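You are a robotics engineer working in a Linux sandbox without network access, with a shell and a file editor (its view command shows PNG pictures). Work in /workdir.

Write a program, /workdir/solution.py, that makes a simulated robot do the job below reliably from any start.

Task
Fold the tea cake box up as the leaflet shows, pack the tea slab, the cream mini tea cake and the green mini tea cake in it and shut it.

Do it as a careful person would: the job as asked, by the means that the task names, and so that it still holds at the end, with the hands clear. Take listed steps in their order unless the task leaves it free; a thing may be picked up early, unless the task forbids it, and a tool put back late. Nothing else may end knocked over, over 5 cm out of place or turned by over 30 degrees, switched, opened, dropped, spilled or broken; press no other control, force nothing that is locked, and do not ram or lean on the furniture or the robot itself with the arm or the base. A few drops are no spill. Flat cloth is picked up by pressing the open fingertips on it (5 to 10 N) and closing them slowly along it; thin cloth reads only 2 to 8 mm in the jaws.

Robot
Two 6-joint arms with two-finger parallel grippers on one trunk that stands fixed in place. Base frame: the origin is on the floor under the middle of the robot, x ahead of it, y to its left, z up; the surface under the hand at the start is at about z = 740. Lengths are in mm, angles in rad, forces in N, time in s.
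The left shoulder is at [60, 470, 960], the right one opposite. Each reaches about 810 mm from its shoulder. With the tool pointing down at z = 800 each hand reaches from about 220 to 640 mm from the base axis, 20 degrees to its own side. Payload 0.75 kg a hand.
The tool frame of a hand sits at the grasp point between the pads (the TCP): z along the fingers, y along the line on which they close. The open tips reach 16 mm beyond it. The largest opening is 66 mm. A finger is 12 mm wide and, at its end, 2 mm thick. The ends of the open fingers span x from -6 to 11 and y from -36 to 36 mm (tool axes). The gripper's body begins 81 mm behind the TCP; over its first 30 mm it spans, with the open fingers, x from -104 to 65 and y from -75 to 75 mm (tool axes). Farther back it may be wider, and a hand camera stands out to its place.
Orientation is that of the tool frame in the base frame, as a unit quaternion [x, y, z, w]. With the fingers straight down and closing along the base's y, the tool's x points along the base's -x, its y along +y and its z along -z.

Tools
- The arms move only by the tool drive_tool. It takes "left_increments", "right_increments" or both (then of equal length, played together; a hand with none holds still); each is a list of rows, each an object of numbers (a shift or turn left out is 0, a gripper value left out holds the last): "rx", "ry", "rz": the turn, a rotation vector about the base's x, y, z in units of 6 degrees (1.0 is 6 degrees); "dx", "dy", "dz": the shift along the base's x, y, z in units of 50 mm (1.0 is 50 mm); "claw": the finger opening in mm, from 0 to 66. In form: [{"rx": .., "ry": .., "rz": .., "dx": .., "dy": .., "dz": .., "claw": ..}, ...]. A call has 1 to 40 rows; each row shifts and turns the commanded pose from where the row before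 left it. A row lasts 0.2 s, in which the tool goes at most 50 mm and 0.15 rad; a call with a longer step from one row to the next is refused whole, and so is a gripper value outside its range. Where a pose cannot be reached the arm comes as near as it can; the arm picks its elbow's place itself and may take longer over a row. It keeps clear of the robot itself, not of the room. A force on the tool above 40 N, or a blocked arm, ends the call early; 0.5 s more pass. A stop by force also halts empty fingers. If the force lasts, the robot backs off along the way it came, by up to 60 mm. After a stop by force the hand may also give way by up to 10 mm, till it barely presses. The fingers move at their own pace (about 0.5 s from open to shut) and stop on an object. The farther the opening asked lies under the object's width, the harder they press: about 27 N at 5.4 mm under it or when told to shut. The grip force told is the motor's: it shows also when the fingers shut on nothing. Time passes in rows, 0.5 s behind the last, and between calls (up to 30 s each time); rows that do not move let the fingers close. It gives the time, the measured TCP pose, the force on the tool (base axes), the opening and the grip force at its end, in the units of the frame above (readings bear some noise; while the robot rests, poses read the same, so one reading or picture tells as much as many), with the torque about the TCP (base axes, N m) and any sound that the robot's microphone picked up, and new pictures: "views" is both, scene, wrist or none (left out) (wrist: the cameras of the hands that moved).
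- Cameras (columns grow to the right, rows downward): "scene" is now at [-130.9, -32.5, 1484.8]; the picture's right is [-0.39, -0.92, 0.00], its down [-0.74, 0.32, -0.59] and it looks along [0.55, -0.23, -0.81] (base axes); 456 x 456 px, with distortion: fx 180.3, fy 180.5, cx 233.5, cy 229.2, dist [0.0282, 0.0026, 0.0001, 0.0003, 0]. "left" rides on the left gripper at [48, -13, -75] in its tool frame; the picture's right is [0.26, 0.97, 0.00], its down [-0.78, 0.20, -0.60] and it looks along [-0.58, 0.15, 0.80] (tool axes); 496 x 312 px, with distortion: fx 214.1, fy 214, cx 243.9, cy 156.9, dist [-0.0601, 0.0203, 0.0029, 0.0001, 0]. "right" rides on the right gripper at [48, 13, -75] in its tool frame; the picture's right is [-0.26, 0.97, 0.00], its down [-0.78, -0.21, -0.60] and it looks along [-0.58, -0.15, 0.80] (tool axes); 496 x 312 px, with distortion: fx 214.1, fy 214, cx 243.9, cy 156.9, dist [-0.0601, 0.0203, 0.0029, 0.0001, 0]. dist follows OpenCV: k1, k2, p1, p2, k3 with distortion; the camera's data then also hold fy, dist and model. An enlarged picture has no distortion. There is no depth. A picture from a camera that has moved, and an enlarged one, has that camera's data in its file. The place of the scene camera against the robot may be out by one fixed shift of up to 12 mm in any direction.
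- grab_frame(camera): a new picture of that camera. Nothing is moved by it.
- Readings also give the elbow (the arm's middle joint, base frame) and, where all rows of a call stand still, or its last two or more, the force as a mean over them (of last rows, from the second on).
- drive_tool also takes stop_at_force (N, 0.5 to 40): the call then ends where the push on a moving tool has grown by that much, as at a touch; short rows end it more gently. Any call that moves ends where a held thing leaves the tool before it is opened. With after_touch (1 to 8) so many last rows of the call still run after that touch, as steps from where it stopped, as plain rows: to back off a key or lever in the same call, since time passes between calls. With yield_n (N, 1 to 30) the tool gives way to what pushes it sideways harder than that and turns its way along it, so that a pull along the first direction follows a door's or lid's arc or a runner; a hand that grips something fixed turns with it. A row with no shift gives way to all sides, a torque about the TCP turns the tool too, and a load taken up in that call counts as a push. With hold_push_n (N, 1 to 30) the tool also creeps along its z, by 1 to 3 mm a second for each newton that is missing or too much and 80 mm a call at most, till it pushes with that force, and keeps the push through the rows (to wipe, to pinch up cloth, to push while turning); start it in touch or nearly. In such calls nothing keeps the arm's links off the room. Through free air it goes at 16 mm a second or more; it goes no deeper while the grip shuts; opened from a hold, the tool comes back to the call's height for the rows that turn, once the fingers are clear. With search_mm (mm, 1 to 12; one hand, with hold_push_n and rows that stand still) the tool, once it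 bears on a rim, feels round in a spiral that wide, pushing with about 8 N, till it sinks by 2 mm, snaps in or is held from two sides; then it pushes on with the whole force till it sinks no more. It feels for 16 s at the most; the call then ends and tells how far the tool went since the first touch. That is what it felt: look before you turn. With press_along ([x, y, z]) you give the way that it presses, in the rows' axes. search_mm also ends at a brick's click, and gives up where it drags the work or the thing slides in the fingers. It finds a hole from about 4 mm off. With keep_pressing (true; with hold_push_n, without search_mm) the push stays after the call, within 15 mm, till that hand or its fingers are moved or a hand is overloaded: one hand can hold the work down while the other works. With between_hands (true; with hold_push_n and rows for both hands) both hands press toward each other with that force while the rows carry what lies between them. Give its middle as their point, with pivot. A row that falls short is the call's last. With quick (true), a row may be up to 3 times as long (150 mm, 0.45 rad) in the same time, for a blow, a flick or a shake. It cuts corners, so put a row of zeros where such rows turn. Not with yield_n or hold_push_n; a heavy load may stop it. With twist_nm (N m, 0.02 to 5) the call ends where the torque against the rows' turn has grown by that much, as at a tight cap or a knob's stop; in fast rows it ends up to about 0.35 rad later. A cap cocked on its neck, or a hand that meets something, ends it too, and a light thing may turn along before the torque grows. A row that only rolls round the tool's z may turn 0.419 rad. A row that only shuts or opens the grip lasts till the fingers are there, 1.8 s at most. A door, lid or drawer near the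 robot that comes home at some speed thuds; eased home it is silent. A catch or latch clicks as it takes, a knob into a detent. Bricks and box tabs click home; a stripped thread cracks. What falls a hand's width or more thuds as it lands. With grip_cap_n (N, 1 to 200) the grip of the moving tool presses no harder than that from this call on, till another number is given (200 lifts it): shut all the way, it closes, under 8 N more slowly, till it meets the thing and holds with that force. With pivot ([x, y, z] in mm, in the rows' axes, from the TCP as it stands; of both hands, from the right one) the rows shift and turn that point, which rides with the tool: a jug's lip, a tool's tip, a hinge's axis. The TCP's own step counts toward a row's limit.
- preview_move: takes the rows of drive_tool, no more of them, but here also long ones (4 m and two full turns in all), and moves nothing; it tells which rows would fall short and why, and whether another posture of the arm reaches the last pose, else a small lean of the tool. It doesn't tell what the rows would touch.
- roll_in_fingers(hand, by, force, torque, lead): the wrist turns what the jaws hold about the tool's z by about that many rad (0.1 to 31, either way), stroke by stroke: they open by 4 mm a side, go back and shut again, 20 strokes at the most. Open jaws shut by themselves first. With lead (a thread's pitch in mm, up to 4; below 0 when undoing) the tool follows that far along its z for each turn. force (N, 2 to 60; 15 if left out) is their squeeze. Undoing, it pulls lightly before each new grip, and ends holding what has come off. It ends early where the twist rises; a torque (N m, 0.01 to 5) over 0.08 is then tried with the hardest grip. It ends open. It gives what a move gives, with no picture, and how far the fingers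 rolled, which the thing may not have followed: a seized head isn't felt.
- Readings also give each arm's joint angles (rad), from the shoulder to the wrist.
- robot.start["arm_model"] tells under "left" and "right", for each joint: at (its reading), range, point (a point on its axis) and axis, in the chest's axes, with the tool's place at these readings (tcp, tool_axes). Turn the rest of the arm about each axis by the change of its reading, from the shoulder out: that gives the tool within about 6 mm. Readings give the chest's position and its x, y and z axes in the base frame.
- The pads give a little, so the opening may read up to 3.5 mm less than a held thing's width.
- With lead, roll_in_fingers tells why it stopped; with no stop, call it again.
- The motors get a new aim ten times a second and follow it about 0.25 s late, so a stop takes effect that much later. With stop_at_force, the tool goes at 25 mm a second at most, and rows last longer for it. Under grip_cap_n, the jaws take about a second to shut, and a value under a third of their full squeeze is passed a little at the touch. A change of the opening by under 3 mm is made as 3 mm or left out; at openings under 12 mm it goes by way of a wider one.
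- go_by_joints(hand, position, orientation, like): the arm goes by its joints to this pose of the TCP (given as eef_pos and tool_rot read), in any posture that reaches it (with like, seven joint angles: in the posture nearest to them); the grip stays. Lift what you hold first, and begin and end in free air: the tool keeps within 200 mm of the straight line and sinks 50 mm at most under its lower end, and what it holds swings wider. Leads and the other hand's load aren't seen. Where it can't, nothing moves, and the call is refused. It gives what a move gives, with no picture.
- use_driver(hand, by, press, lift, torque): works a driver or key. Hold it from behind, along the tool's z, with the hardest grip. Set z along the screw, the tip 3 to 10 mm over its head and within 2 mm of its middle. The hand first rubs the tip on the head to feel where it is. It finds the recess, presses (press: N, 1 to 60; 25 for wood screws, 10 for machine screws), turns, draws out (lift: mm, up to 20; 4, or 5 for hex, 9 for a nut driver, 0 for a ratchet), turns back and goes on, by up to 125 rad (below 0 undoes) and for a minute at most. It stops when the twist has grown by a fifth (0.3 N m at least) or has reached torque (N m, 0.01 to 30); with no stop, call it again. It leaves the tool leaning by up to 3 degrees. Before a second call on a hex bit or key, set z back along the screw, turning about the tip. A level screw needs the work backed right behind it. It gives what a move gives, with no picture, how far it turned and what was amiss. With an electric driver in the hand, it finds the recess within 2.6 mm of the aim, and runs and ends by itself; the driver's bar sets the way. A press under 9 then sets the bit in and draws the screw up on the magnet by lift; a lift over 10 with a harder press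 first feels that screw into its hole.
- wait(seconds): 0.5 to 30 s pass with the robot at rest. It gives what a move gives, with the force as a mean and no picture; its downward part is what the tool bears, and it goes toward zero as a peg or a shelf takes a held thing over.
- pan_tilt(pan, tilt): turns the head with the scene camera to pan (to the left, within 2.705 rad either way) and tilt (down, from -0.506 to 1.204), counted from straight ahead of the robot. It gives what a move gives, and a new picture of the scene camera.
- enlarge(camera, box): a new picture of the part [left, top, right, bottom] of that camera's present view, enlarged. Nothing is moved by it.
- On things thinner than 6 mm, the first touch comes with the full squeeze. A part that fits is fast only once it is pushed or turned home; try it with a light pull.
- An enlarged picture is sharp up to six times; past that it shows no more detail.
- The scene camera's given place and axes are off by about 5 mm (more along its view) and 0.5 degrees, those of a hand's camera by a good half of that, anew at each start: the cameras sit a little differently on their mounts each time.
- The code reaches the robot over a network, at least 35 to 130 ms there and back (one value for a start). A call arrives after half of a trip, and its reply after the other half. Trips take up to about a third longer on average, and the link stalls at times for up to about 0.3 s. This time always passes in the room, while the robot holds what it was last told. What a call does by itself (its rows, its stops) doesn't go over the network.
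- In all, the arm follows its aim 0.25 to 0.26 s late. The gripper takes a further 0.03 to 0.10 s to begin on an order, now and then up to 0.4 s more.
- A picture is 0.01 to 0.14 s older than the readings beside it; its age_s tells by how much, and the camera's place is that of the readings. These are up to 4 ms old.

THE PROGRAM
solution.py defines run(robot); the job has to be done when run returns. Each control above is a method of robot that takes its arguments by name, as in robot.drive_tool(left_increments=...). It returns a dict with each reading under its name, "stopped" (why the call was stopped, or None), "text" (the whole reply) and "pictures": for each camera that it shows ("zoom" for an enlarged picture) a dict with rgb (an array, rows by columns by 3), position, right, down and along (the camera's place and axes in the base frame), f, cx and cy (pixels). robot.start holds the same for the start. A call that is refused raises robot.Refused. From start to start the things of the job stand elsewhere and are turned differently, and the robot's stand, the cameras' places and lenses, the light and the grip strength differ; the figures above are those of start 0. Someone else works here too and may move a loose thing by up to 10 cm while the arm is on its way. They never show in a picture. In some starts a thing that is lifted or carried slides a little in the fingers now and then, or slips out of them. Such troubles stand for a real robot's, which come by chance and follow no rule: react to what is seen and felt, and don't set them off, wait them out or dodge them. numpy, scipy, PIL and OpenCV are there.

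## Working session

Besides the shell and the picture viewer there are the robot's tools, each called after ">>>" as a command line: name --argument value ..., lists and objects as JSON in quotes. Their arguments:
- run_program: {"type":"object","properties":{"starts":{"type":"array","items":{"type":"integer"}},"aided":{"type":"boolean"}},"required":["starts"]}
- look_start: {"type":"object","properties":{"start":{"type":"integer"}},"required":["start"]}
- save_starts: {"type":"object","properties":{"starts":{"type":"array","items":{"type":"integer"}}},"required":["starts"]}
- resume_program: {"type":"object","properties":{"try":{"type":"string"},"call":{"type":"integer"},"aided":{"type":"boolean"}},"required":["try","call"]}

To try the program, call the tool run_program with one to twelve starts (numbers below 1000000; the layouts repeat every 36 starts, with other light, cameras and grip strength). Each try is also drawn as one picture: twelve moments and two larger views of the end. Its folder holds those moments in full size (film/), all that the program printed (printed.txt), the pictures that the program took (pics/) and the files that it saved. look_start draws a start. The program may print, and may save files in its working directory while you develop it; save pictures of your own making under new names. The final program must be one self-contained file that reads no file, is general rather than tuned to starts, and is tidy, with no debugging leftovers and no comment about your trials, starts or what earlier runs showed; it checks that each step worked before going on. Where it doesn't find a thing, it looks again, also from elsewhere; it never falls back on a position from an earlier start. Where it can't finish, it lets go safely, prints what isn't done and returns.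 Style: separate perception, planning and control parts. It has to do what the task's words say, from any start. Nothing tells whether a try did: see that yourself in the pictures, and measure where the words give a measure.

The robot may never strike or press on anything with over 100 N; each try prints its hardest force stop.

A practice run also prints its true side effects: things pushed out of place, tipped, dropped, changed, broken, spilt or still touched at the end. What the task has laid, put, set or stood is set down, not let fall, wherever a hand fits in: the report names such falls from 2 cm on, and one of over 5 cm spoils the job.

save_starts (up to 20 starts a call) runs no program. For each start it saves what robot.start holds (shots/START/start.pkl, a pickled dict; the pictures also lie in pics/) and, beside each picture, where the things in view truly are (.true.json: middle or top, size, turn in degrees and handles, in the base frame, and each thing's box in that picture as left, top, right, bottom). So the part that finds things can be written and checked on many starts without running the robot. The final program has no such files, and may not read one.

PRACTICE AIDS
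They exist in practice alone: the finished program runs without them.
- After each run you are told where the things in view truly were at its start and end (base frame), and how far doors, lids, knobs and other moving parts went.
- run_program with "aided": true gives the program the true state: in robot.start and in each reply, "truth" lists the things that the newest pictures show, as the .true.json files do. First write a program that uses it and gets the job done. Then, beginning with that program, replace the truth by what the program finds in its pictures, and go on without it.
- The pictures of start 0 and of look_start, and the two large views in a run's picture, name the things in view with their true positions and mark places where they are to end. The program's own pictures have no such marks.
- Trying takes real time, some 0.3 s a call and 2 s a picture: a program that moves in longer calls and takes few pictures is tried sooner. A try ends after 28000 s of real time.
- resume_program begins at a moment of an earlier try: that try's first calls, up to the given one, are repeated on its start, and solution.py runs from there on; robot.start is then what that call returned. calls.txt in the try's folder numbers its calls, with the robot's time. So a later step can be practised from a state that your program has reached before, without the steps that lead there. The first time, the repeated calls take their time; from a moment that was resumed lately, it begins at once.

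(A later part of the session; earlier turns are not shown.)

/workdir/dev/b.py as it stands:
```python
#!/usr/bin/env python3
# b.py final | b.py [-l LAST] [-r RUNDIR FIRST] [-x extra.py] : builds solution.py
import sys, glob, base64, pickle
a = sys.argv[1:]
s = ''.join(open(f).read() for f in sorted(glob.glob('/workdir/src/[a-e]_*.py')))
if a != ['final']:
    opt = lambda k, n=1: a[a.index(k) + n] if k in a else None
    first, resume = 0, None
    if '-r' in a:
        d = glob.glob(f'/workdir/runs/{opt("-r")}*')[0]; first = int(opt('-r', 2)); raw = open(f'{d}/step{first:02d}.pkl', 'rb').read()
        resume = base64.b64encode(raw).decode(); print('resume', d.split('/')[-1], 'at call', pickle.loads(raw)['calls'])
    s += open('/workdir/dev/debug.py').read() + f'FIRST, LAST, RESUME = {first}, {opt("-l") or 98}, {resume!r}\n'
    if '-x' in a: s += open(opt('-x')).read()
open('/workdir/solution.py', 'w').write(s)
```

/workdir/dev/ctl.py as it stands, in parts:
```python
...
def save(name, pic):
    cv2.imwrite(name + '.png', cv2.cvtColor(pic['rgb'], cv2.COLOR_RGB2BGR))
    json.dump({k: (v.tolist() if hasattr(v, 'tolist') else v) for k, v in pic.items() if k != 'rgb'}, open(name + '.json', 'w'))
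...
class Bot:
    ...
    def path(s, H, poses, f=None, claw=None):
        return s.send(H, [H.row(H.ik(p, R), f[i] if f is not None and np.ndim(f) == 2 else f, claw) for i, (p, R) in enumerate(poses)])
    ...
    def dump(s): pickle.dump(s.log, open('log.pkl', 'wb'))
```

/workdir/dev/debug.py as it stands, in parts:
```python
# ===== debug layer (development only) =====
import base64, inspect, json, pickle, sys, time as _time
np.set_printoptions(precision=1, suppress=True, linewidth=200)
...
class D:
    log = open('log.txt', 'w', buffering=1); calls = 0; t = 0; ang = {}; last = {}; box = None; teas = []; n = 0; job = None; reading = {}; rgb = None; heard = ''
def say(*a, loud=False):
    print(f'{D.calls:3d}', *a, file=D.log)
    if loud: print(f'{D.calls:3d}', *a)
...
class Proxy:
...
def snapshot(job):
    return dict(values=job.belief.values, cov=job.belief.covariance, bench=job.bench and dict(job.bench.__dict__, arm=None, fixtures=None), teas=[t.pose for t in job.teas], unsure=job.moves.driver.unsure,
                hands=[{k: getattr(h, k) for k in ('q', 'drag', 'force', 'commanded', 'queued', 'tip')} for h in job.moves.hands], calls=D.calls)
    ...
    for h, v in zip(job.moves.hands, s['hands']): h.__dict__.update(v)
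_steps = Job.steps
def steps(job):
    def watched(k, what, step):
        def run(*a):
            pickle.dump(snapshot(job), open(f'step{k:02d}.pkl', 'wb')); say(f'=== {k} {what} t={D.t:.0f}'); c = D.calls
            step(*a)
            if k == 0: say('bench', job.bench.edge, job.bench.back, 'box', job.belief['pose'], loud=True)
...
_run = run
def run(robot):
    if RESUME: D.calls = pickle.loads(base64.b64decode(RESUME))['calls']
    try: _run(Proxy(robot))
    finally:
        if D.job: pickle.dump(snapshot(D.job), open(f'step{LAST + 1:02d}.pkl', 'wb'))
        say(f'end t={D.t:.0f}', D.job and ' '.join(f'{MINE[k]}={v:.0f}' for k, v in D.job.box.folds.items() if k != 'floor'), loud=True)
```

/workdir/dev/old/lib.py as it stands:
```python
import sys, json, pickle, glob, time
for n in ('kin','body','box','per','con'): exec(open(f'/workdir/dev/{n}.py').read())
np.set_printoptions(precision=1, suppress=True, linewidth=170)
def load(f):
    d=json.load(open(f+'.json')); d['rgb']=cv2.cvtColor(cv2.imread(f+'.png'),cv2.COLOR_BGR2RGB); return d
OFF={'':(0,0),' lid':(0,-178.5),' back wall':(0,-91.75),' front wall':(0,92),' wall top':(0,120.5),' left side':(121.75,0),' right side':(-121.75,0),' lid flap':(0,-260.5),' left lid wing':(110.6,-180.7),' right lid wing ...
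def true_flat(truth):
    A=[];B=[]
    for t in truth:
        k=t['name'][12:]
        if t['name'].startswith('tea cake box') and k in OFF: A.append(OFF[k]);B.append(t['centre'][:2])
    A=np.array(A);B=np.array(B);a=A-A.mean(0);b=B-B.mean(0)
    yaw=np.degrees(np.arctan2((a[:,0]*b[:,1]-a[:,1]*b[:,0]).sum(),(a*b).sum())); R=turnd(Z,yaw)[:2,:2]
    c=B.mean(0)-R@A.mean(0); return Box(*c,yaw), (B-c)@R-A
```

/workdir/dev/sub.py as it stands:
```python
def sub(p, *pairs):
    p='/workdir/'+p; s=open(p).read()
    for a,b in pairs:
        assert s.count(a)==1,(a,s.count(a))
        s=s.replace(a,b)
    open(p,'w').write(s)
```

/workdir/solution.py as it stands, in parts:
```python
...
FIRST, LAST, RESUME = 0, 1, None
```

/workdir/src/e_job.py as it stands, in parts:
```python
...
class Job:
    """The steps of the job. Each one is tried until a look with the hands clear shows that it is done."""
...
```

>>> run_program --starts '[5]' --aided true

```text
start 5: the program ran to its end; ended at 162 s after 80 calls; force stops 0; side effects: none; picture: runs/049_start5/film.png
truly, at the start (base frame, mm): tea cake box middle [394.0, 104.0, 741.0], turned 177.0 degrees; tea slab middle [381.0, -268.0, 750.0], turned 155.0 degrees; tea cake box inside top [393.0, 102.0, 743.0], turned 177.0 degrees; mini tea cake middle [490.0, -294.0, 750.0], turned -36.0 degrees; mini tea cake middle [350.0, -437.0, 750.0], turned 154.0 degrees; tea cake box back wall middle [389.0, 12.0, 741.0], turned to -0.0 degrees (shut 90.0, open 0.0); tea cake box right back ear middle [268.0, 19.0, 741.0], turned to 0.0 degrees (shut 90.0, open 0.0); tea cake box right side middle [272.0, 110.0, 741.0], turned to 0.0 degrees (shut 90.0, open 0.0); tea cake box lid middle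 [385.0, -74.0, 741.0], turned to -0.0 degrees (shut 90.0, open 0.0); tea cake box right lid wing middle [274.0, -71.0, 741.0], turned to 0.0 degrees (shut 90.0, open 0.0); tea cake box front wall middle [398.0, 196.0, 741.0], turned to -0.0 degrees (shut 90.0, open 0.0); tea cake box right front ear middle [277.0, 202.0, 741.0], turned to -0.0 degrees (shut 90.0, open 0.0); tea cake box left back ear middle [510.0, 7.0, 741.0], turned to 0.0 degrees (shut 90.0, open 0.0); tea cake box left side middle [515.0, 98.0, 741.0], turned to 0.0 degrees (shut 90.0, open 0.0); tea cake box wall top middle [400.0, 224.0, 741.0], turned to -0.0 degrees (shut 90.0, open 0.0); tea cake box left lid wing middle [495.0, -83.0, 741.0], turned to 0.0 degrees (shut 90.0, open 0.0)
truly, at the end (base frame, mm): tea cake box middle [360.0, 64.0, 742.0], turned 179.0 degrees; tea slab middle [371.0, -305.0, 750.0], turned -180.0 degrees; tea cake box inside top [360.0, 62.0, 743.0], turned 179.0 degrees; mini tea cake middle [490.0, -294.0, 750.0], turned -36.0 degrees; mini tea cake middle [350.0, -437.0, 750.0], turned 154.0 degrees; tea cake box inner wall middle [362.0, 212.0, 742.0], turned to -0.0 degrees (shut 90.0, open 0.0); tea cake box lid flap middle [357.0, -196.0, 742.0], turned to 0.1 degrees (shut 90.0, open 0.0); tea cake box wall top middle [362.0, 184.0, 742.0], turned to -0.0 degrees (shut 90.0, open 0.0); tea cake box front wall middle [361.0, 156.0, 742.0], turned to 0.3 degrees (shut 90.0, open 0.0); tea cake box right front ear middle [240.0, 158.0, 742.0], turned to -0.0 degrees (shut 90.0, open 0.0); leaflet middle [643.0, 285.0, 873.0], turned -82.0 degrees; tea cake box lid middle [358.0, -114.0, 742.0], turned to -0.1 degrees (shut 90.0, open 0.0); tea cake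 box left front ear middle [483.0, 155.0, 743.0], turned to -0.0 degrees (shut 90.0, open 0.0); tea cake box right lid wing middle [247.0, -116.0, 742.0], turned to 0.1 degrees (shut 90.0, open 0.0); tea cake box left lid wing middle [468.0, -119.0, 742.0], turned to 0.2 degrees (shut 90.0, open 0.0); blue sample tube middle [428.0, -760.0, 803.0], turned -90.0 degrees
truly, parts that move: tea cake box back wall turns from 90 (shut) to 0 (open) degrees: -0 at the start, -0 to 0.2 on the way, 0.2 at the end; tea cake box right back ear turns from 90 (shut) to 0 (open) degrees: 0 at the start, 0 to 0.2 on the way, 0.2 at the end; tea cake box right side turns from 90 (shut) to 0 (open) degrees: 0 at the start, 0 to 0.2 on the way, 0.2 at the end; tea cake box lid turns from 90 (shut) to 0 (open) degrees: -0 at the start, -0.2 to -0 on the way, -0.1 at the end; tea cake box right lid wing turns from 90 (shut) to 0 (open) degrees: 0 at the start, 0 to 0.1 on the way, 0.1 at the end; tea cake box front wall turns from 90 (shut) to 0 (open) degrees: -0 at the start, -0 to 0.4 on the way, 0.3 at the end; tea cake box right front ear turns from 90 (shut) to 0 (open) degrees: -0 at the start, -0 to -0 on the way, -0 at the end; tea cake box left back ear turns from 90 (shut) to 0 (open) degrees: 0 at the start, 0 to 0.1 on the way, 0.1 at the end
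 48 bench 232 564 box [396.4 102.5  -3.1]
 78 TROUBLE the fingertip slipped off the edge
The box is folded, packed and shut.
 80 end t=161 fw=0 top=0 inn=0 bw=0 lid=0 flap=0 FS=80 Ffe=3 Fbe=-0 Fw=0 NS=0 Nfe=0 Nbe=0 Nw=0
```

```bash
cd /workdir && cut -c1-230 runs/049_start5/log.txt
```

```text
  1 === 0 find the things t=1
  2 park<prepare L[332,399,248] e[ 2.1 -1.3 -1.9] F[4,-1,2] o66 R[330,-400,249] e[ 0.3  0.  -1.1] F[4,1,2] o66 box=[394, 104, -3] 
  3 zero<park L[330,401,248] e[ 0.3  1.  -2.2] F[4,-1,2] o66 R[331,-401,250] e[ 1.2 -1.1 -0.1] F[5,0,1] o66 
  4 zero<park L[330,401,245] e[ 0.3  1.1 -5.4] F[-4,1,-2] o66 R[330,-400,246] e[ 0.3  0.3 -4. ] F[-4,-1,-2] o66 
  6   track_box<find_box<prepare ok share 1.00 hits 378 pose [397.2 105.9  -2.9] err [3.2 1.9 0.1] 0.8s 
  7 calibrate<prepare L[4,-83,134] e[-0.3 -3.1  3.7] F[-6,5,1] o66 
  8   sight_box<calibrate<prepare ok share 1.01 hits 164 pose [399.5 102.3  -3.1] err [ 5.5 -1.7 -0.1] 1.4s 
  9 calibrate<prepare L[74,-102,72] e[0.2 0.1 2.3] F[-8,7,1] o66 
 10   sight_box<calibrate<prepare ok share 0.98 hits 128 pose [399.9 102.4  -3.2] err [ 5.9 -1.6 -0.2] 1.2s 
 11 calibrate<prepare L[-54,0,110] e[-1.  -0.8  0.4] F[5,-6,0] o66 
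 12   sight_box<calibrate<prepare ok share 0.98 hits 144 pose [398.2 104.1  -3.1] err [ 4.2  0.1 -0.1] 1.5s 
 13 calibrate<prepare L[-48,-70,109] e[-0.3  0.6 -1.1] F[1,0,3] o66 
 14   sight_box<calibrate<prepare ok share 0.98 hits 172 pose [397.7 104.1  -3. ] err [ 3.7  0.1 -0. ] 1.4s 
 15 calibrate<prepare L[11,-7,111] e[0.8 0.3 1.1] F[-5,6,0] o66 
 16   sight_box<calibrate<prepare ok share 1.03 hits 130 pose [397.4 104.   -3. ] err [ 3.4 -0.   0. ] 1.2s 
 17 calibrate<prepare L[-23,50,122] e[ 0.1 -0.4  1.7] F[5,-5,-2] o66 
 18   sight_box<calibrate<prepare ok share 1.00 hits 223 pose [397.4 103.6  -3. ] err [ 3.4 -0.4  0. ] 1.3s 
 19 park<calibrate L[-82,292,252] e[ 1.1 -0.8  2. ] F[5,-1,2] o66 
 20   track_box<look<calibrate ok share 1.00 hits 378 pose [397.5 103.6  -3. ] err [ 3.5 -0.4  0. ] 0.6s 
 21 calibrate<prepare R[-2,-17,134] e[-3.1  3.4  4.3] F[0,0,1] o66 
 22   sight_box<calibrate<prepare ok share 0.97 hits 147 pose [396.3 102.5  -3. ] err [ 2.3 -1.5 -0. ] 1.3s 
 23 calibrate<prepare R[54,-29,74] e[ 1.5 -2.4  4.1] F[-7,-9,1] o66 
 24   sight_box<calibrate<prepare ok share 0.98 hits 127 pose [396.3 102.4  -3.1] err [ 2.3 -1.6 -0.1] 1.3s 
 25 calibrate<prepare R[-44,-101,110] e[-0.7  0.3 -0.5] F[5,8,-1] o66 
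 26   sight_box<calibrate<prepare ok share 1.00 hits 166 pose [396.8 102.6  -3. ] err [ 2.8 -1.4 -0. ] 0.9s 
 27 calibrate<prepare R[-48,-31,108] e[-0.3  1.  -1.6] F[4,7,-2] o66 
 28   sight_box<calibrate<prepare ok share 0.94 hits 161 pose [396.3 102.8  -3.1] err [ 2.3 -1.2 -0.1] 1.1s 
 29 calibrate<prepare R[16,-88,114] e[-0.4  0.8  3.7] F[-6,-9,0] o66 
 30   sight_box<calibrate<prepare ok share 0.99 hits 186 pose [396.5 102.5  -3.1] err [ 2.5 -1.5 -0.1] 1.3s 
 31 calibrate<prepare R[-12,-149,121] e[-0.9  0.7  0.9] F[6,8,0] o66 
 32   sight_box<calibrate<prepare ok share 0.99 hits 202 pose [396.4 102.5  -3.1] err [ 2.4 -1.5 -0.1] 1.4s 
 33 park<calibrate R[-40,-505,250] e[-1.   0.4 -0. ] F[5,1,1] o66 
 34   track_box<look<calibrate ok share 1.00 hits 378 pose [396.4 102.5  -3.1] err [ 2.4 -1.5 -0.1] 0.5s 
 35   find_tea tea slab [ 380. -268.  -24.] 0.55
 36   track_tea<find_tea<prepare tea slab scene ok share 0.85 hits 70 pose [ 382.6 -269.6  -25.1  739.8] shift [ 2.6 -1.6 -1.1 -0.2] true [ 381. -268.  750.] 155.0
 36   find_tea cream cake [ 488. -292.    0.] 0.33
 37   track_tea<find_tea<prepare cream cake scene FAIL share 0.48 hits 28 pose [ 487.1 -293.4    0.3  740. ] shift [-0.9 -1.4  0.3  0. ] true [ 490. -294.  750.] -36.0
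 37   find_tea green cake [ 348. -436.    0.] 0.59
 38   track_tea<find_tea<prepare green cake scene FAIL share 0.47 hits 27 pose [ 347.4 -434.1   -1.3  739.9] shift [-0.6  1.9 -1.3 -0.1] true [ 350. -437.  750.] 154.0
 40   find_tea cream cake [ 488. -292.    0.] 0.31
 41   track_tea<find_tea<prepare cream cake scene ok share 0.62 hits 36 pose [ 491.  -294.2    0.6  740.1] shift [ 3.  -2.2  0.6  0.1] true [ 490. -294.  750.] -36.0
 41   find_tea green cake [ 344. -432.    0.] 0.59
 42   track_tea<find_tea<prepare green cake scene FAIL share 0.47 hits 27 pose [ 344.7 -431.1   -1.5  739.9] shift [ 0.7  0.9 -1.5 -0.1] true [ 350. -437.  750.] 154.0
 45   find_tea green cake [ 352. -436.    0.] 0.62
 46   track_tea<find_tea<prepare green cake scene ok share 0.64 hits 37 pose [ 353.5 -441.9    0.2  740.1] shift [ 1.5 -5.9  0.2  0.1] true [ 350. -437.  750.] 154.0
 48 bench 232 564 box [396.4 102.5  -3.1]
 48 === 1 fold the far side wall t=98
 49   track_tea<refind_tea<clear_lane tea slab scene ok share 0.85 hits 70 pose [ 382.8 -269.7  -25.1  739.6] shift [ 0.2 -0.1 -0.  -0.2] true [ 381. -268.  750.] 155.0
 50   track_tea<refind_tea<clear_lane cream cake scene ok share 0.64 hits 37 pose [ 493.2 -296.6    1.8  740.2] shift [ 2.2 -2.4  1.2  0.1] true [ 490. -294.  750.] -36.0
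 51   track_tea<refind_tea<clear_lane green cake scene ok share 0.62 hits 36 pose [ 352.8 -439.     0.   739.9] shift [-0.7  2.9 -0.1 -0.2] true [ 350. -437.  750.] 154.0
 51   transfer tea slab [ 382.8 -269.7  -25.1  739.6] 5 facing -25 lean 20 -> [ 370. -307.    0.  740.] facing 0 lean 20 0.6s
 52 poise_over<carry R[6,-371,84] e[-0.3  1.1 -0.5] F[-6,-2,2] o66 
 53 carry<set_aside R[6,-371,44] e[0.  1.2 0.8] F[0,1,2] o66 
 54   track_tea<carry<set_aside tea slab right ok share 1.00 hits 72 pose [ 381.3 -269.8  -25.   737.1] shift [-1.5 -0.1  0.1 -2.5] true [ 381. -268.  750.] 155.0
 55 settle<take R[4,-372,30] e[-0.8  0.7 -0.1] F[2,0,3] o66 
 56 settle<take R[5,-372,30] e[-0.4  0.8 -0.3] F[-5,-2,2] o66 
 57 grip<take R[5,-371,6] e[0.3 1.7 0. ] F[-4,-2,2] o66 
 58 grip<take R[6,-371,6] e[ 1.4  2.1 -0.1] F[-5,-3,1] o46 
 59 carry<set_aside R[-5,-410,37] e[-0.3 -0.   0.2] F[5,3,-4] o46 
 60   track_tea<carry<set_aside tea slab right ok share 0.98 hits 57 pose [ 369.5 -307.2   -0.1  768.2] shift [-0.2 -0.2 -0.1 -0. ] true [ 369. -306.  782.] -180.0
 61 settle<set_down R[-4,-411,37] e[-0.3 -1.   0.1] F[0,0,-3] o46 
 62 settle<set_down R[-3,-411,37] e[ 0.8 -0.6 -0.1] F[-6,-2,2] o46 
 63 set_down<carry R[-3,-411,83] e[ 0.7 -0.4  0.5] F[-2,-1,-4] o53 
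 64 park<clear_lane R[-40,-504,250] e[-1.1  1.7 -0.2] F[4,1,1] o53 
 65   track_tea<refind_tea<clear_lane tea slab scene ok share 0.60 hits 48 pose [ 372.5 -306.2   -1.3  739.4] shift [ 2.5  0.8 -1.3 -0.6] true [ 371. -305.  750.] -180.0
 66 confirm<station L[-2,-25,81] e[-1.9  0.2  0.6] F[-4,5,2] o0 R[-2,-188,81] e[-1.8  1.7  0.9] F[-5,-5,1] o0 
 67   track_box<confirm<station ok share 1.01 hits 308 pose [396.4 102.5  -3.1] err [ 2.4 -1.5 -0.1] 0.4s 
 68 station<try_fold L[0,-26,3] e[-0.3 -1.4  0.3] F[3,-3,7] o0 R[-2,-188,3] e[-2.5  1.7  0.1] F[3,1,14] o0 
 69 drag<station L[-37,-72,3] e[3.7 3.  0.2] F[-3,6,11] o0 R[-34,-242,3] e[-2.2 -2.   0.3] F[3,2,4] o0 box=[361, 63, -2] 
 70 park<station L[-80,292,252] e[ 1.9 -1.3  2.5] F[5,-1,2] o0 R[-40,-505,253] e[-0.3  0.7  2.6] F[4,1,1] o0 
 71   track_box<look<station ok share 0.88 hits 323 pose [363.1  60.6  -2.1] err [ 2.1 -1.4 -0.1] 0.3s 
 72 confirm<pin L[158,34,82] e[ 3.2 -1.3  2.3] F[-4,3,1] o66 R[-4,-17,82] e[-4.1  2.5  2.5] F[-4,-6,1] o0 
 73   track_box<confirm<pin ok share 0.86 hits 274 pose [363.3  60.6  -2.1] err [ 2.3 -1.4 -0.1] 0.4s 
 74 pin<try_fold R[-4,-18,4] e[-4.3  2.1  0.8] F[-2,-2,18] o0 
 75   sight_box<pin<try_fold ok share 0.97 hits 155 pose [363.   60.7  -2.1] err [ 2.  -1.3 -0.1] 0.6s 
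 76 touch_down<try_fold L[157,34,1] e[ 2.4 -1.2  3. ] F[-1,2,5] o66 
 77 bite<pry L[146,36,3] e[-1.3  1.1  2.6] F[12,1,-1] o66 R[-4,-18,4] e[-4.2  2.3  0.8] F[-7,-3,21] o0 FS=3 
 78 pry<try_fold L[96,13,17] e[-43.  -22.3  -8.7] F[8,-6,-4] o66 box=[359, 64, -1] 
 78 TROUBLE the fingertip slipped off the edge
 79 park<withdraw L[-44,337,252] e[ 1.4 -0.4  1.6] F[4,-2,1] o66 R[-15,-462,252] e[0.6 0.1 2.4] F[4,1,2] o0 
 80   track_box<look<fold ok share 0.82 hits 300 pose [362.3  62.2  -0.9] err [ 2.3 -1.8  0.1] FS=80(2) Ffe=3(-0) Fbe=-0(0) 1.8s 
 80 end t=161 fw=0 top=0 inn=0 bw=0 lid=0 flap=0 FS=80 Ffe=3 Fbe=-0 Fw=0 NS=0 Nfe=0 Nbe=0 Nw=0
```

```bash
cd /workdir && cat dev/m.py; ls runs/049_start5; python3 dev/m.py 3 0.5 runs/049_start5/o080_scene.jpg runs/049_start5/o071_scene.jpg runs/049_start5/o075_left.jpg runs/049_start5/o037_tea.jpg runs/049_start5/o038_tea.jpg runs/049_start5/o065_tea.jpg
```

```text
#!/usr/bin/env python3
import sys, cv2, numpy as np
# m.py cols scale files...
cols=int(sys.argv[1]); sc=float(sys.argv[2]); fs=sys.argv[3:]
ims=[]
for f in fs:
    im=cv2.imread(f)
    if im is None: continue
    if sc!=1: im=cv2.resize(im,None,fx=sc,fy=sc,interpolation=cv2.INTER_CUBIC if sc>1 else cv2.INTER_AREA)
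    cv2.putText(im,'/'.join(f.split('/')[-1:])[:-4],(3,12),0,0.45,(0,255,255),1,cv2.LINE_AA)
    ims.append(im)
h=max(i.shape[0] for i in ims); w=max(i.shape[1] for i in ims)
rows=(len(ims)+cols-1)//cols
out=np.zeros((rows*h,cols*w,3),np.uint8)
for k,i in enumerate(ims): out[k//cols*h:k//cols*h+i.shape[0],k%cols*w:k%cols*w+i.shape[1]]=i
cv2.imwrite('/tmp/a.png',out); print(out.shape)
calls.txt
film
film.png
log.txt
o006_scene.jpg
o008_left.jpg
o010_left.jpg
o012_left.jpg
o014_left.jpg
o016_left.jpg
o018_left.jpg
o020_scene.jpg
o022_right.jpg
o024_right.jpg
o026_right.jpg
o028_right.jpg
o030_right.jpg
o032_right.jpg
o034_scene.jpg
o036_tea.jpg
o037_tea.jpg
o038_tea.jpg
o041_tea.jpg
o042_tea.jpg
o046_tea.jpg
o049_tea.jpg
o050_tea.jpg
o051_tea.jpg
o054_tea.jpg
o060_tea.jpg
o065_tea.jpg
o067_scene.jpg
o071_scene.jpg
o073_scene.jpg
o075_left.jpg
o080_scene.jpg
pics
printed.txt
solution.py
step00.pkl
step01.pkl
step02.pkl
(912, 1488, 3)
```

View /tmp/a.png

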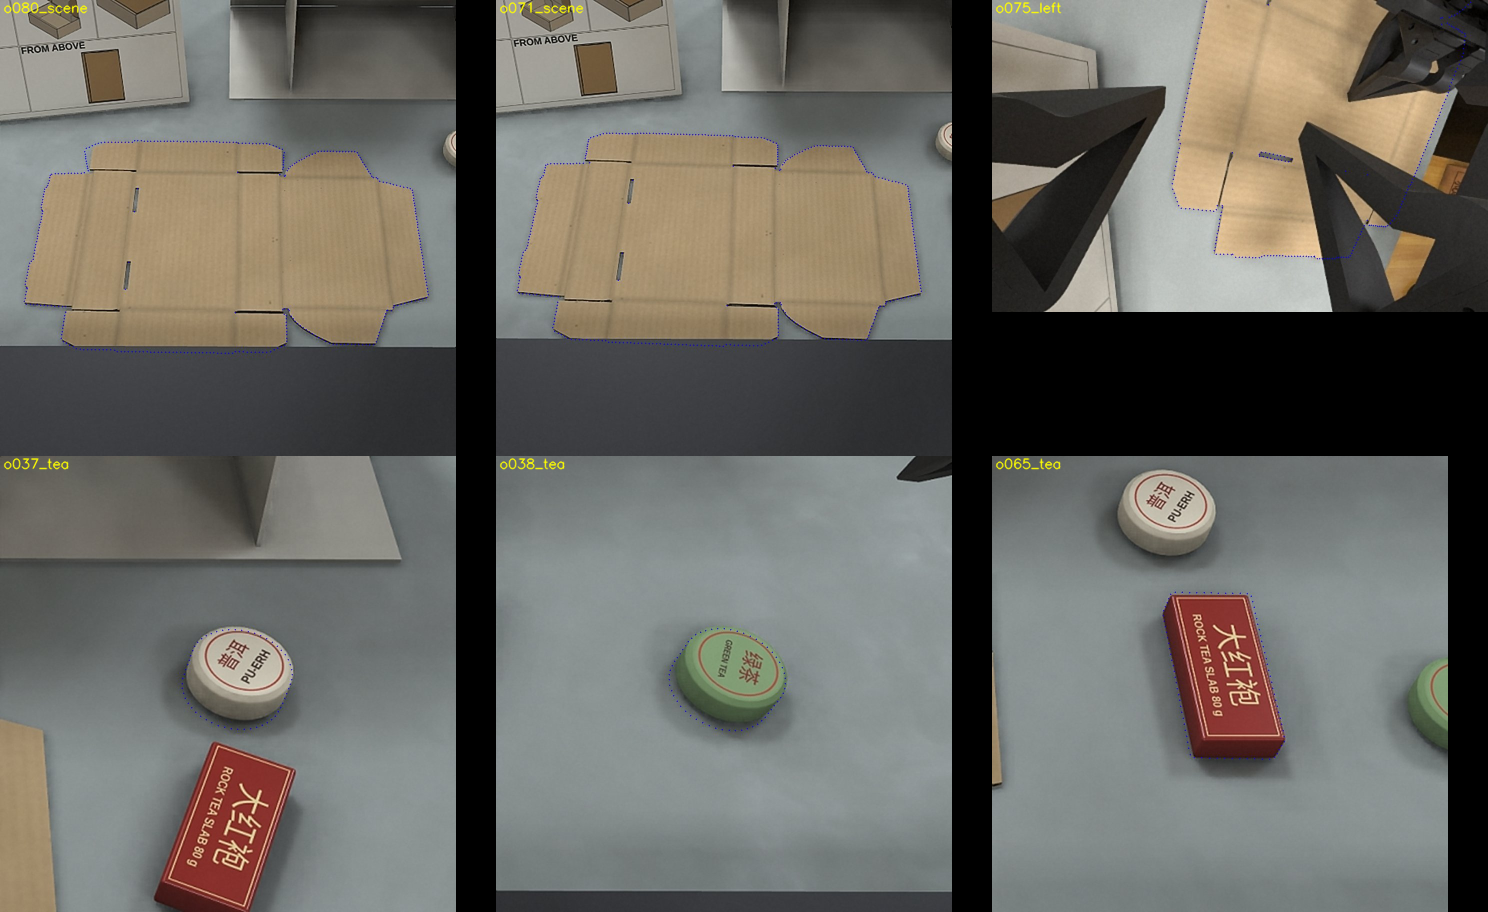

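```bash
cd /workdir && grep -n "def " dev/ops.py | head -40; sed -n '/^def bite/,/^def ear/p' dev/ops.py | head -120
```

```text
2:    def __init__(s, robot, holder=None):
9:    def W(s, *p): return s.g.c + s.g.Rb @ vec(*p)
10:    def park(s, H, up=70):
12:    def hold(s, H, x, y, lean=28, F=18, high=70, claw=66, rot=None):
16:    def lift(s, H, up=25):
18:    def drag(s, H, v):
20:    def crease(s, H, O, key, hinge, u, r, rot, tip, claw, T, F1, F2, depth=14, P=18, high=70, top=170, first=30, between=None):
28:        def press(F):
33:        def polar(h):
55:    def ear(s, H, sx, sy, lean, r=47, nudge=False):
59:        def at(a, up=0):
73:    def ear2(s, H, sx, sy, lean, r=42):
76:        def go(a, outer, up=0, how=H.to, **k):
87:    def jaws(s, H, outer, inner, force=None, rows=1):
91:    def double(s):
94:        def between():
103:    def roll(s):
112:    def tuck(s):
115:        def pose(th, F):
118:        def inner():
130:    def move(s, H, x, y, yaw, F=8):
135:    def carry(s, x, y, yaw):
141:    def things(s):
143:    def put(s, p, pick, at, rot, width, slide):
151:    def shut(s):
169:        def lid(lam, r, F=0): R.to(P(H + r * ray(90 + lam) + 2 * ray(lam)), att(np.interp(lam, [0, 60], [48, 28])), force=F * Rb @ vec(0, *ray(lam + 180)))
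```

```bash
cd /workdir && sed -n 1,54p dev/ops.py; grep -n "crease(" dev/e*.py | tail -12 | cut -c1-260; grep -n "crease\|bite\|pry" runs/024*/printed.txt runs/036*/printed.txt | head -30 | cut -c1-240
```

```text
class Ops:
    def __init__(s, robot, holder=None):
        s.d = Driver(robot); s.L, s.R = s.d.hands; s.g = Dbg(s.d); s.g.head()
        if RESUME:
            for H in s.d.hands:
                for k, v in RESUME[H.name].items(): setattr(H, k, np.array(v))
                H.commanded = H.sent
        else: s.d.zero()
    def W(s, *p): return s.g.c + s.g.Rb @ vec(*p)
    def park(s, H, up=70):
        H.shift(vec(0, 30 * H.kin.side, up), pace=25, force=(0, 0, 0)); H.swing(vec(380, 240 * H.kin.side, 930), attitude(90 * H.kin.side, -90 * H.kin.side, 10))
    def hold(s, H, x, y, lean=28, F=18, high=70, claw=66, rot=None):
        H.tip = vec(-2.5, 0, 16)
        H.swing(s.W(x, y, high), s.g.Rb @ (attitude(90 * H.kin.side, -90 * H.kin.side, lean) if rot is None else rot), claw=claw); H.line(s.W(x, y, 15))
        H.line(s.W(x, y, 3), pace=4); H.shift(0 * Z, force=-F * Z, rows=3); s.g.rep(H, 'hold')
    def lift(s, H, up=25):
        H.shift(0 * X, force=(0, 0, 0), rows=2); H.shift(up * Z); s.park(H); s.g.rep(H, 'up')
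    def drag(s, H, v):
        H.shift(0 * Z, force=-7 * Z, rows=2); H.shift(v, force=-7 * Z + 3 * unit(v), pace=5); H.shift(0 * Z, force=-7 * Z, rows=2); s.g.rep(H, 'drag')
    def crease(s, H, O, key, hinge, u, r, rot, tip, claw, T, F1, F2, depth=14, P=18, high=70, top=170, first=30, between=None):
        g, d = s.g, s.d
        H.tip = tip; rot = g.Rb @ rot; u = g.Rb @ u
        ray = lambda a: u * cosd(a) + Z * sind(a)
        h = s.W(*hinge, 0)
        H.swing(h + u * (r + 8) + high * Z, rot, claw=claw); H.line(h + u * (r + 8) + 12 * Z)
        H.line(h + u * (r + 8) - 3 * Z, pace=3); H.shift(0 * Z, force=-4 * Z, rows=2); g.rep(H, 'down')
        h[2] = H.where()[0][2]
        def press(F):
            H.line(h + u * (r + 8), force=-2 * Z)
            H.line(h + u * (r - 1), force=-3 * u - 1.5 * Z, rows=4)
            H.line(h + u * r, force=-F * u, rows=3); O.shift(0 * Z, force=-P * Z + .5 * F * u, rows=3); g.rep(H, f'in {F}')
            return h + u * ((H.where()[0] - h) @ u - r)
        def polar(h):
            v = H.where()[0] - h
            return np.hypot(v @ u, v[2]), np.degrees(np.arctan2(v[2], v @ u))
        for attempt in range(3):
            F = F1 + 2 * attempt
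            k = press(F)
            for a in [2, 5, 8, 11, 14, 17, 21, 25, *range(30, first + 1, 5)]: H.to(k + r * ray(a), force=-F * ray(.8 * a) + T * np.interp(a, [0, 10, 30], [0, .62, .95]) * ray(a + 90))
            g.rep(H, 'arc'); print('   polar', np.array(polar(k)))
            O.shift(0 * Z, force=-P * Z, rows=2)
            H.line(k + (r + 3) * ray(first - 8), force=(0, 0, 0), rows=2); H.line(k + (r + 10) * ray(first / 2), rows=2); H.line(h + (r + 8) * u, pace=3); g.rep(H, 'off')
            if g.ang.get(key, 9) + (key == 'inn') * g.ang['top'] > 3: break
        if between: between()
        h = press(F2)
        for A in ([2, 5, 9, 14, 20, 26, 33, 40], [48, 56, 64, 74, 84, 94], list(np.linspace(105, top, 6).round())):
            for a in A:
                rr = r - np.interp(a, [30, 70], [0, depth]); Fr = np.interp(a, [25, 60], [F2, 0]); Ft = T * np.interp(a, [0, 15, 30, 90], [0, .6, .9, .6])
                f = -Fr * ray(a) + Ft * ray(a + 90)
                H.to(h + rr * ray(a) + 4 * Z * np.clip((a - 90) / 90, 0, 1), force=f); O.shift(0 * Z, force=-P * Z - .5 * (f @ u) * u)
            g.rep(H, f'push{a}')
        if top > 160: H.line(h - u * (r - depth) + 4 * Z, force=-15 * Z, rows=4); g.rep(H, 'flat')
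        for a in range(top, 59, -15): H.to(h + (r - depth) * ray(a) + 4 * Z, force=(0, 0, 0))
        H.shift(12 * u + 60 * Z); g.rep(H, 'done')
dev/e16.py:8:    o.crease(L, R, 'FS', (96.5, 35), X, 50.5, turnd(Y, 10) @ attitude(90, -90, 24), vec(-2.5, -31.5, 16), 66, 4.5, 10, 6)
dev/e20.py:4:    o.crease(R, L, 'Fw', (92.7, -193), X, 41.8, turnd(Y, 10) @ attitude(-90, 90, 24), vec(-2.5, 31.5, 16), 66, 4.5, 10, 6, depth=10)
dev/e20.py:6:    o.crease(R, L, 'flap', (0, -240), -Y, 41, attitude(0, 90, 20), vec(2.5, -12.5, 16), 28, 7.5, 15, 7, depth=10, top=120)
dev/e22.py:3:    o.crease(R, L, 'flap', (0, -240), -Y, 41, attitude(0, 90, 9), vec(2.5, -16, 16), 35, 7, 8, 5, depth=10, top=120)
dev/e7.py:10:    def crease(H, hinge, u, r, rot, tip, claw, F=6):
dev/e7.py:33:    crease(L, (96.5, 30), X, 50.5, turnd(Y, 8) @ attitude(-90, 22, 180), vec(-2.5, -31.5, 16), 66)
dev/e7.py:37:    crease(R, (-96.5, -30), -X, 50.5, turnd(Y, -8) @ attitude(90, 22, 180), vec(-2.5, -31.5, 16), 66)
dev/e8.py:10:    def crease(H, O, key, hinge, u, r, rot, tip, claw, Fs):
dev/e8.py:42:    crease(L, R, 'FS', (96.5, 30), X, 50.5, turnd(Y, 8) @ attitude(-90, 22, 180), vec(-2.5, -31.5, 16), 66, (9, 13, 17))
dev/e8.py:46:    crease(R, L, 'NS', (-96.5, -30), -X, 50.5, turnd(Y, -8) @ attitude(90, 22, 180), vec(-2.5, -31.5, 16), 66, (9, 13, 17))
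dev/e9.py:5:    o.crease(L, R, 'FS', (96.5, 30), X, 50.5, turnd(Y, 10) @ attitude(-90, 24, 180), vec(-2.5, -31.5, 16), 66, 5, 11, 6)
dev/e9.py:9:    o.crease(R, L, 'NS', (-96.5, -30), -X, 50.5, turnd(Y, -10) @ attitude(90, 24, 180), vec(-2.5, -31.5, 16), 66, 5, 11, 6)
```

```bash
cd /workdir && sed -n 1,40p runs/024*/printed.txt | cut -c1-200; python3 -c "
from PIL import Image; im=Image.open('runs/049_start5/film.png'); print(im.size)"; ls runs/049_start5/film
```

```text
zero left [-1.5 -1.4  9.8  3.8 -7.  -1.5]
zero right [ 0.8  6.3 -2.5 -1.1  4.7  1.8]
hold l [ 2.7 19.8  2.4] e [ 2.7 -1.2 -0.6] F [0 1 8] box=(394, 103, -3.0, 0)
drag l [10.1 19.4  2.1] e [ 1.4  1.2 -0.9] F [-5  6  9] box=(424, 64, -1.0, 0)
down r [-157.7  -35.8    0.3] e [-2.7 -0.8  3.3] F [-3 -8 14] 
in 10 r [-142.2  -36.5    0.6] e [ 4.8 -1.5  0.3] F [-9  0  1] 
arc r [-138.8  -34.5   22.2] e [-1.8 -1.8 -3.4] F [-16  -4  -1] NS=25.8 box=(425, 64, 0.0, 0)
   polar [50.5 25.6]
off r [-156.4  -32.8    0.9] e [ 0.2 -0.5  0.5] F [1 1 2] NS=7.6
in 6 r [-142.5  -34.7    0.8] e [ 6.  -2.3  0.5] F [-4 -1  1] 
push40 r [-125.4  -33.7   31.9] e [ 2.6 -0.9  1.4] F [-6 -2 -2] NS=50.6
push94 r [-91.2 -31.2  39.8] e [-1.8  2.3  2.9] F [-7 -6  3] NS=96.1
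push170.0 r [-64.5 -26.4  23.8] e [-8.5  7.7 13.6] F [-10 -12  19] Nbe=-17.1 NS=143.7 Nfe=-17.1
flat r [-60.1 -27.4  17.1] e [-5.2  7.6 12.8] F [-5 -5 23] Nbe=-57.3 NS=155.8 Nfe=-57.3 box=(425, 64, -1.0, 0)
done r [-118.6  -33.7   96.3] e [ 0.8 -0.7 -1.1] F [ 0 -1 -4] Nbe=-35.3 NS=82.2 Nfe=-35.3 box=(425, 64, 0.0, 0)
drag l [ 0.5 25.1  2.3] e [-0.8  0.2 -0.7] F [ 3 -3  3] Nbe=-34.6 NS=81.5 Nfe=-33.1 box=(367, 57, 3.0, 0)
up l [ 22.9 180.  191.2] e [ 0.4 -2.   1.2] F [ 0  0 -4] 
hold r [ -0.3 -19.    3.3] e [-0.3  1.   0.3] F [ 1  0 19] 
down l [156.3  35.4  -0.7] e [1.3 0.4 2.3] F [-8  6 10] 
in 10 l [143.2  34.5   2.9] e [-2.8  0.4  3.6] F [5 6 0] FS=3.7 box=(368, 58, 3.0, 0)
arc l [136.8  33.6  26.2] e [-3.7  4.6  1.6] F [15  0 -1] FS=32.0 box=(365, 58, 5.0, 0)
   polar [48.1 34. ]
off l [160.   26.8   1. ] e [ 2.  -1.6  1.7] F [-8  5  3] FS=10.6
in 6 l [141.8  23.6   0.4] e [-8.2 -5.1  1.1] F [0 3 1] 
push40 l [122.8  24.7  31.4] e [-4.7 -4.7  1.8] F [11 -5 -2] FS=54.2
push94 l [87.2 28.4 38. ] e [-1.8 -2.4  2.1] F [ 9 -5 -1] FS=102.8
push170.0 l [69.7 29.1 23.1] e [14.1 -2.9 13.9] F [ 5  0 14] Fbe=-8.4 FS=139.5 Ffe=-8.5
   near: hands=19
flat l [69.  28.9 18.9] e [13.9 -3.1 15.5] F [ 4  1 24] Fbe=-25.0 FS=146.2 Ffe=-25.0
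done l [119.8  30.1  95.1] e [ 0.9  0.4 -1.3] F [-1  0 -3] Fbe=-11.2 FS=78.1 Ffe=-11.2
up r [ -10.8 -300.4  190.8] e [ 0.2 -2.2  0.8] F [6 2 1] 
hold l [ 1.1 95.4  2.5] e [ 2.  -0.7 -0.5] F [-3  5 19] box=(366, 57, 5.0, 0)
ear in r [145.4 -69.8  21.4] e [1.1 0.4 4.4] F [0 0 2] box=(366, 56, 5.0, 0)
ear43 r [ 63.2 -93.8  17.5] e [-2.8  2.6  0.5] F [ 6  5 -3] Fbe=56.7 FS=82.8
ear90 r [ 49.  -58.7  30.4] e [-3.1  3.3  2.4] F [-6 -7  2] Fbe=103.5 FS=76.4
ear140 r [ 67.9 -25.5  31.7] e [3.  0.5 3.7] F [-5 -6  2] Fbe=142.6 FS=69.2
ear160 r [ 81.5 -17.7  32.7] e [2.5 0.1 4.7] F [-8 -6  2] Fbe=157.5 FS=68.3
ear off r [ 55.  -42.8  73.4] e [ 1.  -0.7  0.4] F [-1  0 -3] Fbe=81.0
ear in r [-144.9  -69.3   19.9] e [-0.6  1.9  2.9] F [0 0 2] 
ear43 r [-65.2 -95.1  19.6] e [0.8 2.3 2.6] F [-5 -7  1] Nbe=57.0 NS=89.5 Fbe=80.1
(1280, 1000)
00_0s.png
01_7s.png
02_24s.png
03_51s.png
04_65s.png
05_82s.png
06_93s.png
07_96s.png
08_103s.png
09_127s.png
10_147s.png
11_162s.png
```

```bash
cd /workdir && python3 - <<'EOF'
import sys; sys.path.insert(0,'dev')
from sub import sub
sub('dev/debug.py',("""teas=[t.pose for t in job.teas], unsure""","""teas=[t.pose for t in job.teas], step=D.step, unsure"""),
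("""            pickle.dump(snapshot(job), open(f'step{k:02d}.pkl', 'wb')); say(f'=== {k} {what} t={D.t:.0f}'); c = D.calls""","""            D.step = k; save(); say(f'=== {k} {what} t={D.t:.0f}')"""),
("""        if D.job: pickle.dump(snapshot(D.job), open(f'step{LAST + 1:02d}.pkl', 'wb'))
""","""        if D.job: D.step += 1; save()
"""),
("""_steps = Job.steps
""","""def save(): pickle.dump(snapshot(D.job), open(f'snap{D.calls:03d}.pkl', 'wb'))
_look = Job.look
def look(self, *a, **k):
    r = _look(self, *a, **k)
    if self.bench: save()
    return r
Job.look = look
_steps = Job.steps
"""),
("""    try: _run(Proxy(robot))
""","""    try:
        with contextlib.redirect_stdout(sys.stdout): _run(Proxy(robot))
"""),("import base64,","import contextlib, base64,"),("job = None;","job = None; step = 0;"))
sub('dev/debug.py',("""    try:
        with contextlib.redirect_stdout(sys.stdout): _run(Proxy(robot))
""","""    try: _run(Proxy(robot))
"""),("import contextlib, base64,","import base64,"))
sub('dev/b.py',("""first = int(opt('-r', 2)); raw = open(f'{d}/step{first:02d}.pkl', 'rb').read()
""","""raw = open(f'{d}/snap{int(opt("-r", 2)):03d}.pkl', 'rb').read(); first = int(opt('-f') or pickle.loads(raw)['step'])
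"""),("[-r RUNDIR FIRST]","[-r RUNDIR CALL [-f FIRST]]"),("'at call', pickle.loads(raw)['calls'])","'at call', pickle.loads(raw)['calls'], 'step', first)"))
EOF
cat dev/lib.py; ls runs/049_start5/pics | head -8; cat runs/049_start5/pics/*038*.json | head -c 900
```

```text
import sys, json, pickle, glob, time
for n in sorted(glob.glob('/workdir/src/[a-e]_*.py')): exec(compile(open(n).read(),n,'exec'))
np.set_printoptions(precision=1, suppress=True, linewidth=170)
def load(f):
    d=json.load(open(f+'.json')); d['rgb']=cv2.cvtColor(cv2.imread(f+'.png'),cv2.COLOR_BGR2RGB); return d
OFF={'':(0,0),' lid':(0,-178.5),' back wall':(0,-91.75),' front wall':(0,92),' wall top':(0,120.5),' left side':(121.75,0),' right side':(-121.75,0),' lid flap':(0,-260.5),' left lid wing':(110.6,-180.7),' right lid wing':(-110.6,-180.7),' right back ear':(-122,-91),' left back ear':(122,-91),' right front ear':(-122,92.5),' left front ear':(122,92.5)}
def true_flat(truth):
    A=[];B=[]
    for t in truth:
        k=t['name'][12:]
        if t['name'].startswith('tea cake box') and k in OFF: A.append(OFF[k]);B.append(t['centre'][:2])
    A=np.array(A);B=np.array(B);a=A-A.mean(0);b=B-B.mean(0)
    yaw=np.degrees(np.arctan2((a[:,0]*b[:,1]-a[:,1]*b[:,0]).sum(),(a*b).sum())); R=turnd(Z,yaw)[:2,:2]
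    return vec(*(B.mean(0)-R@A.mean(0)),yaw)
def overlay(rgb,cam,box,k=2):
    o=BoxOutline(cam,box); im=cv2.resize(np.uint8(rgb)[...,::-1],None,fx=k,fy=k,interpolation=cv2.INTER_CUBIC)
    for u,r in zip(o.pixels(cam,box),o.rim): cv2.circle(im,tuple(np.round((u+.5)*k-.5).astype(int).tolist()),1,(0,255,0) if r else (255,0,0),-1)
    return im
000_left.json
000_left.png
000_right.json
000_right.png
000_scene.json
000_scene.png
001_scene.json
001_scene.pngcat: 'runs/049_start5/pics/*038*.json': No such file or directory
```

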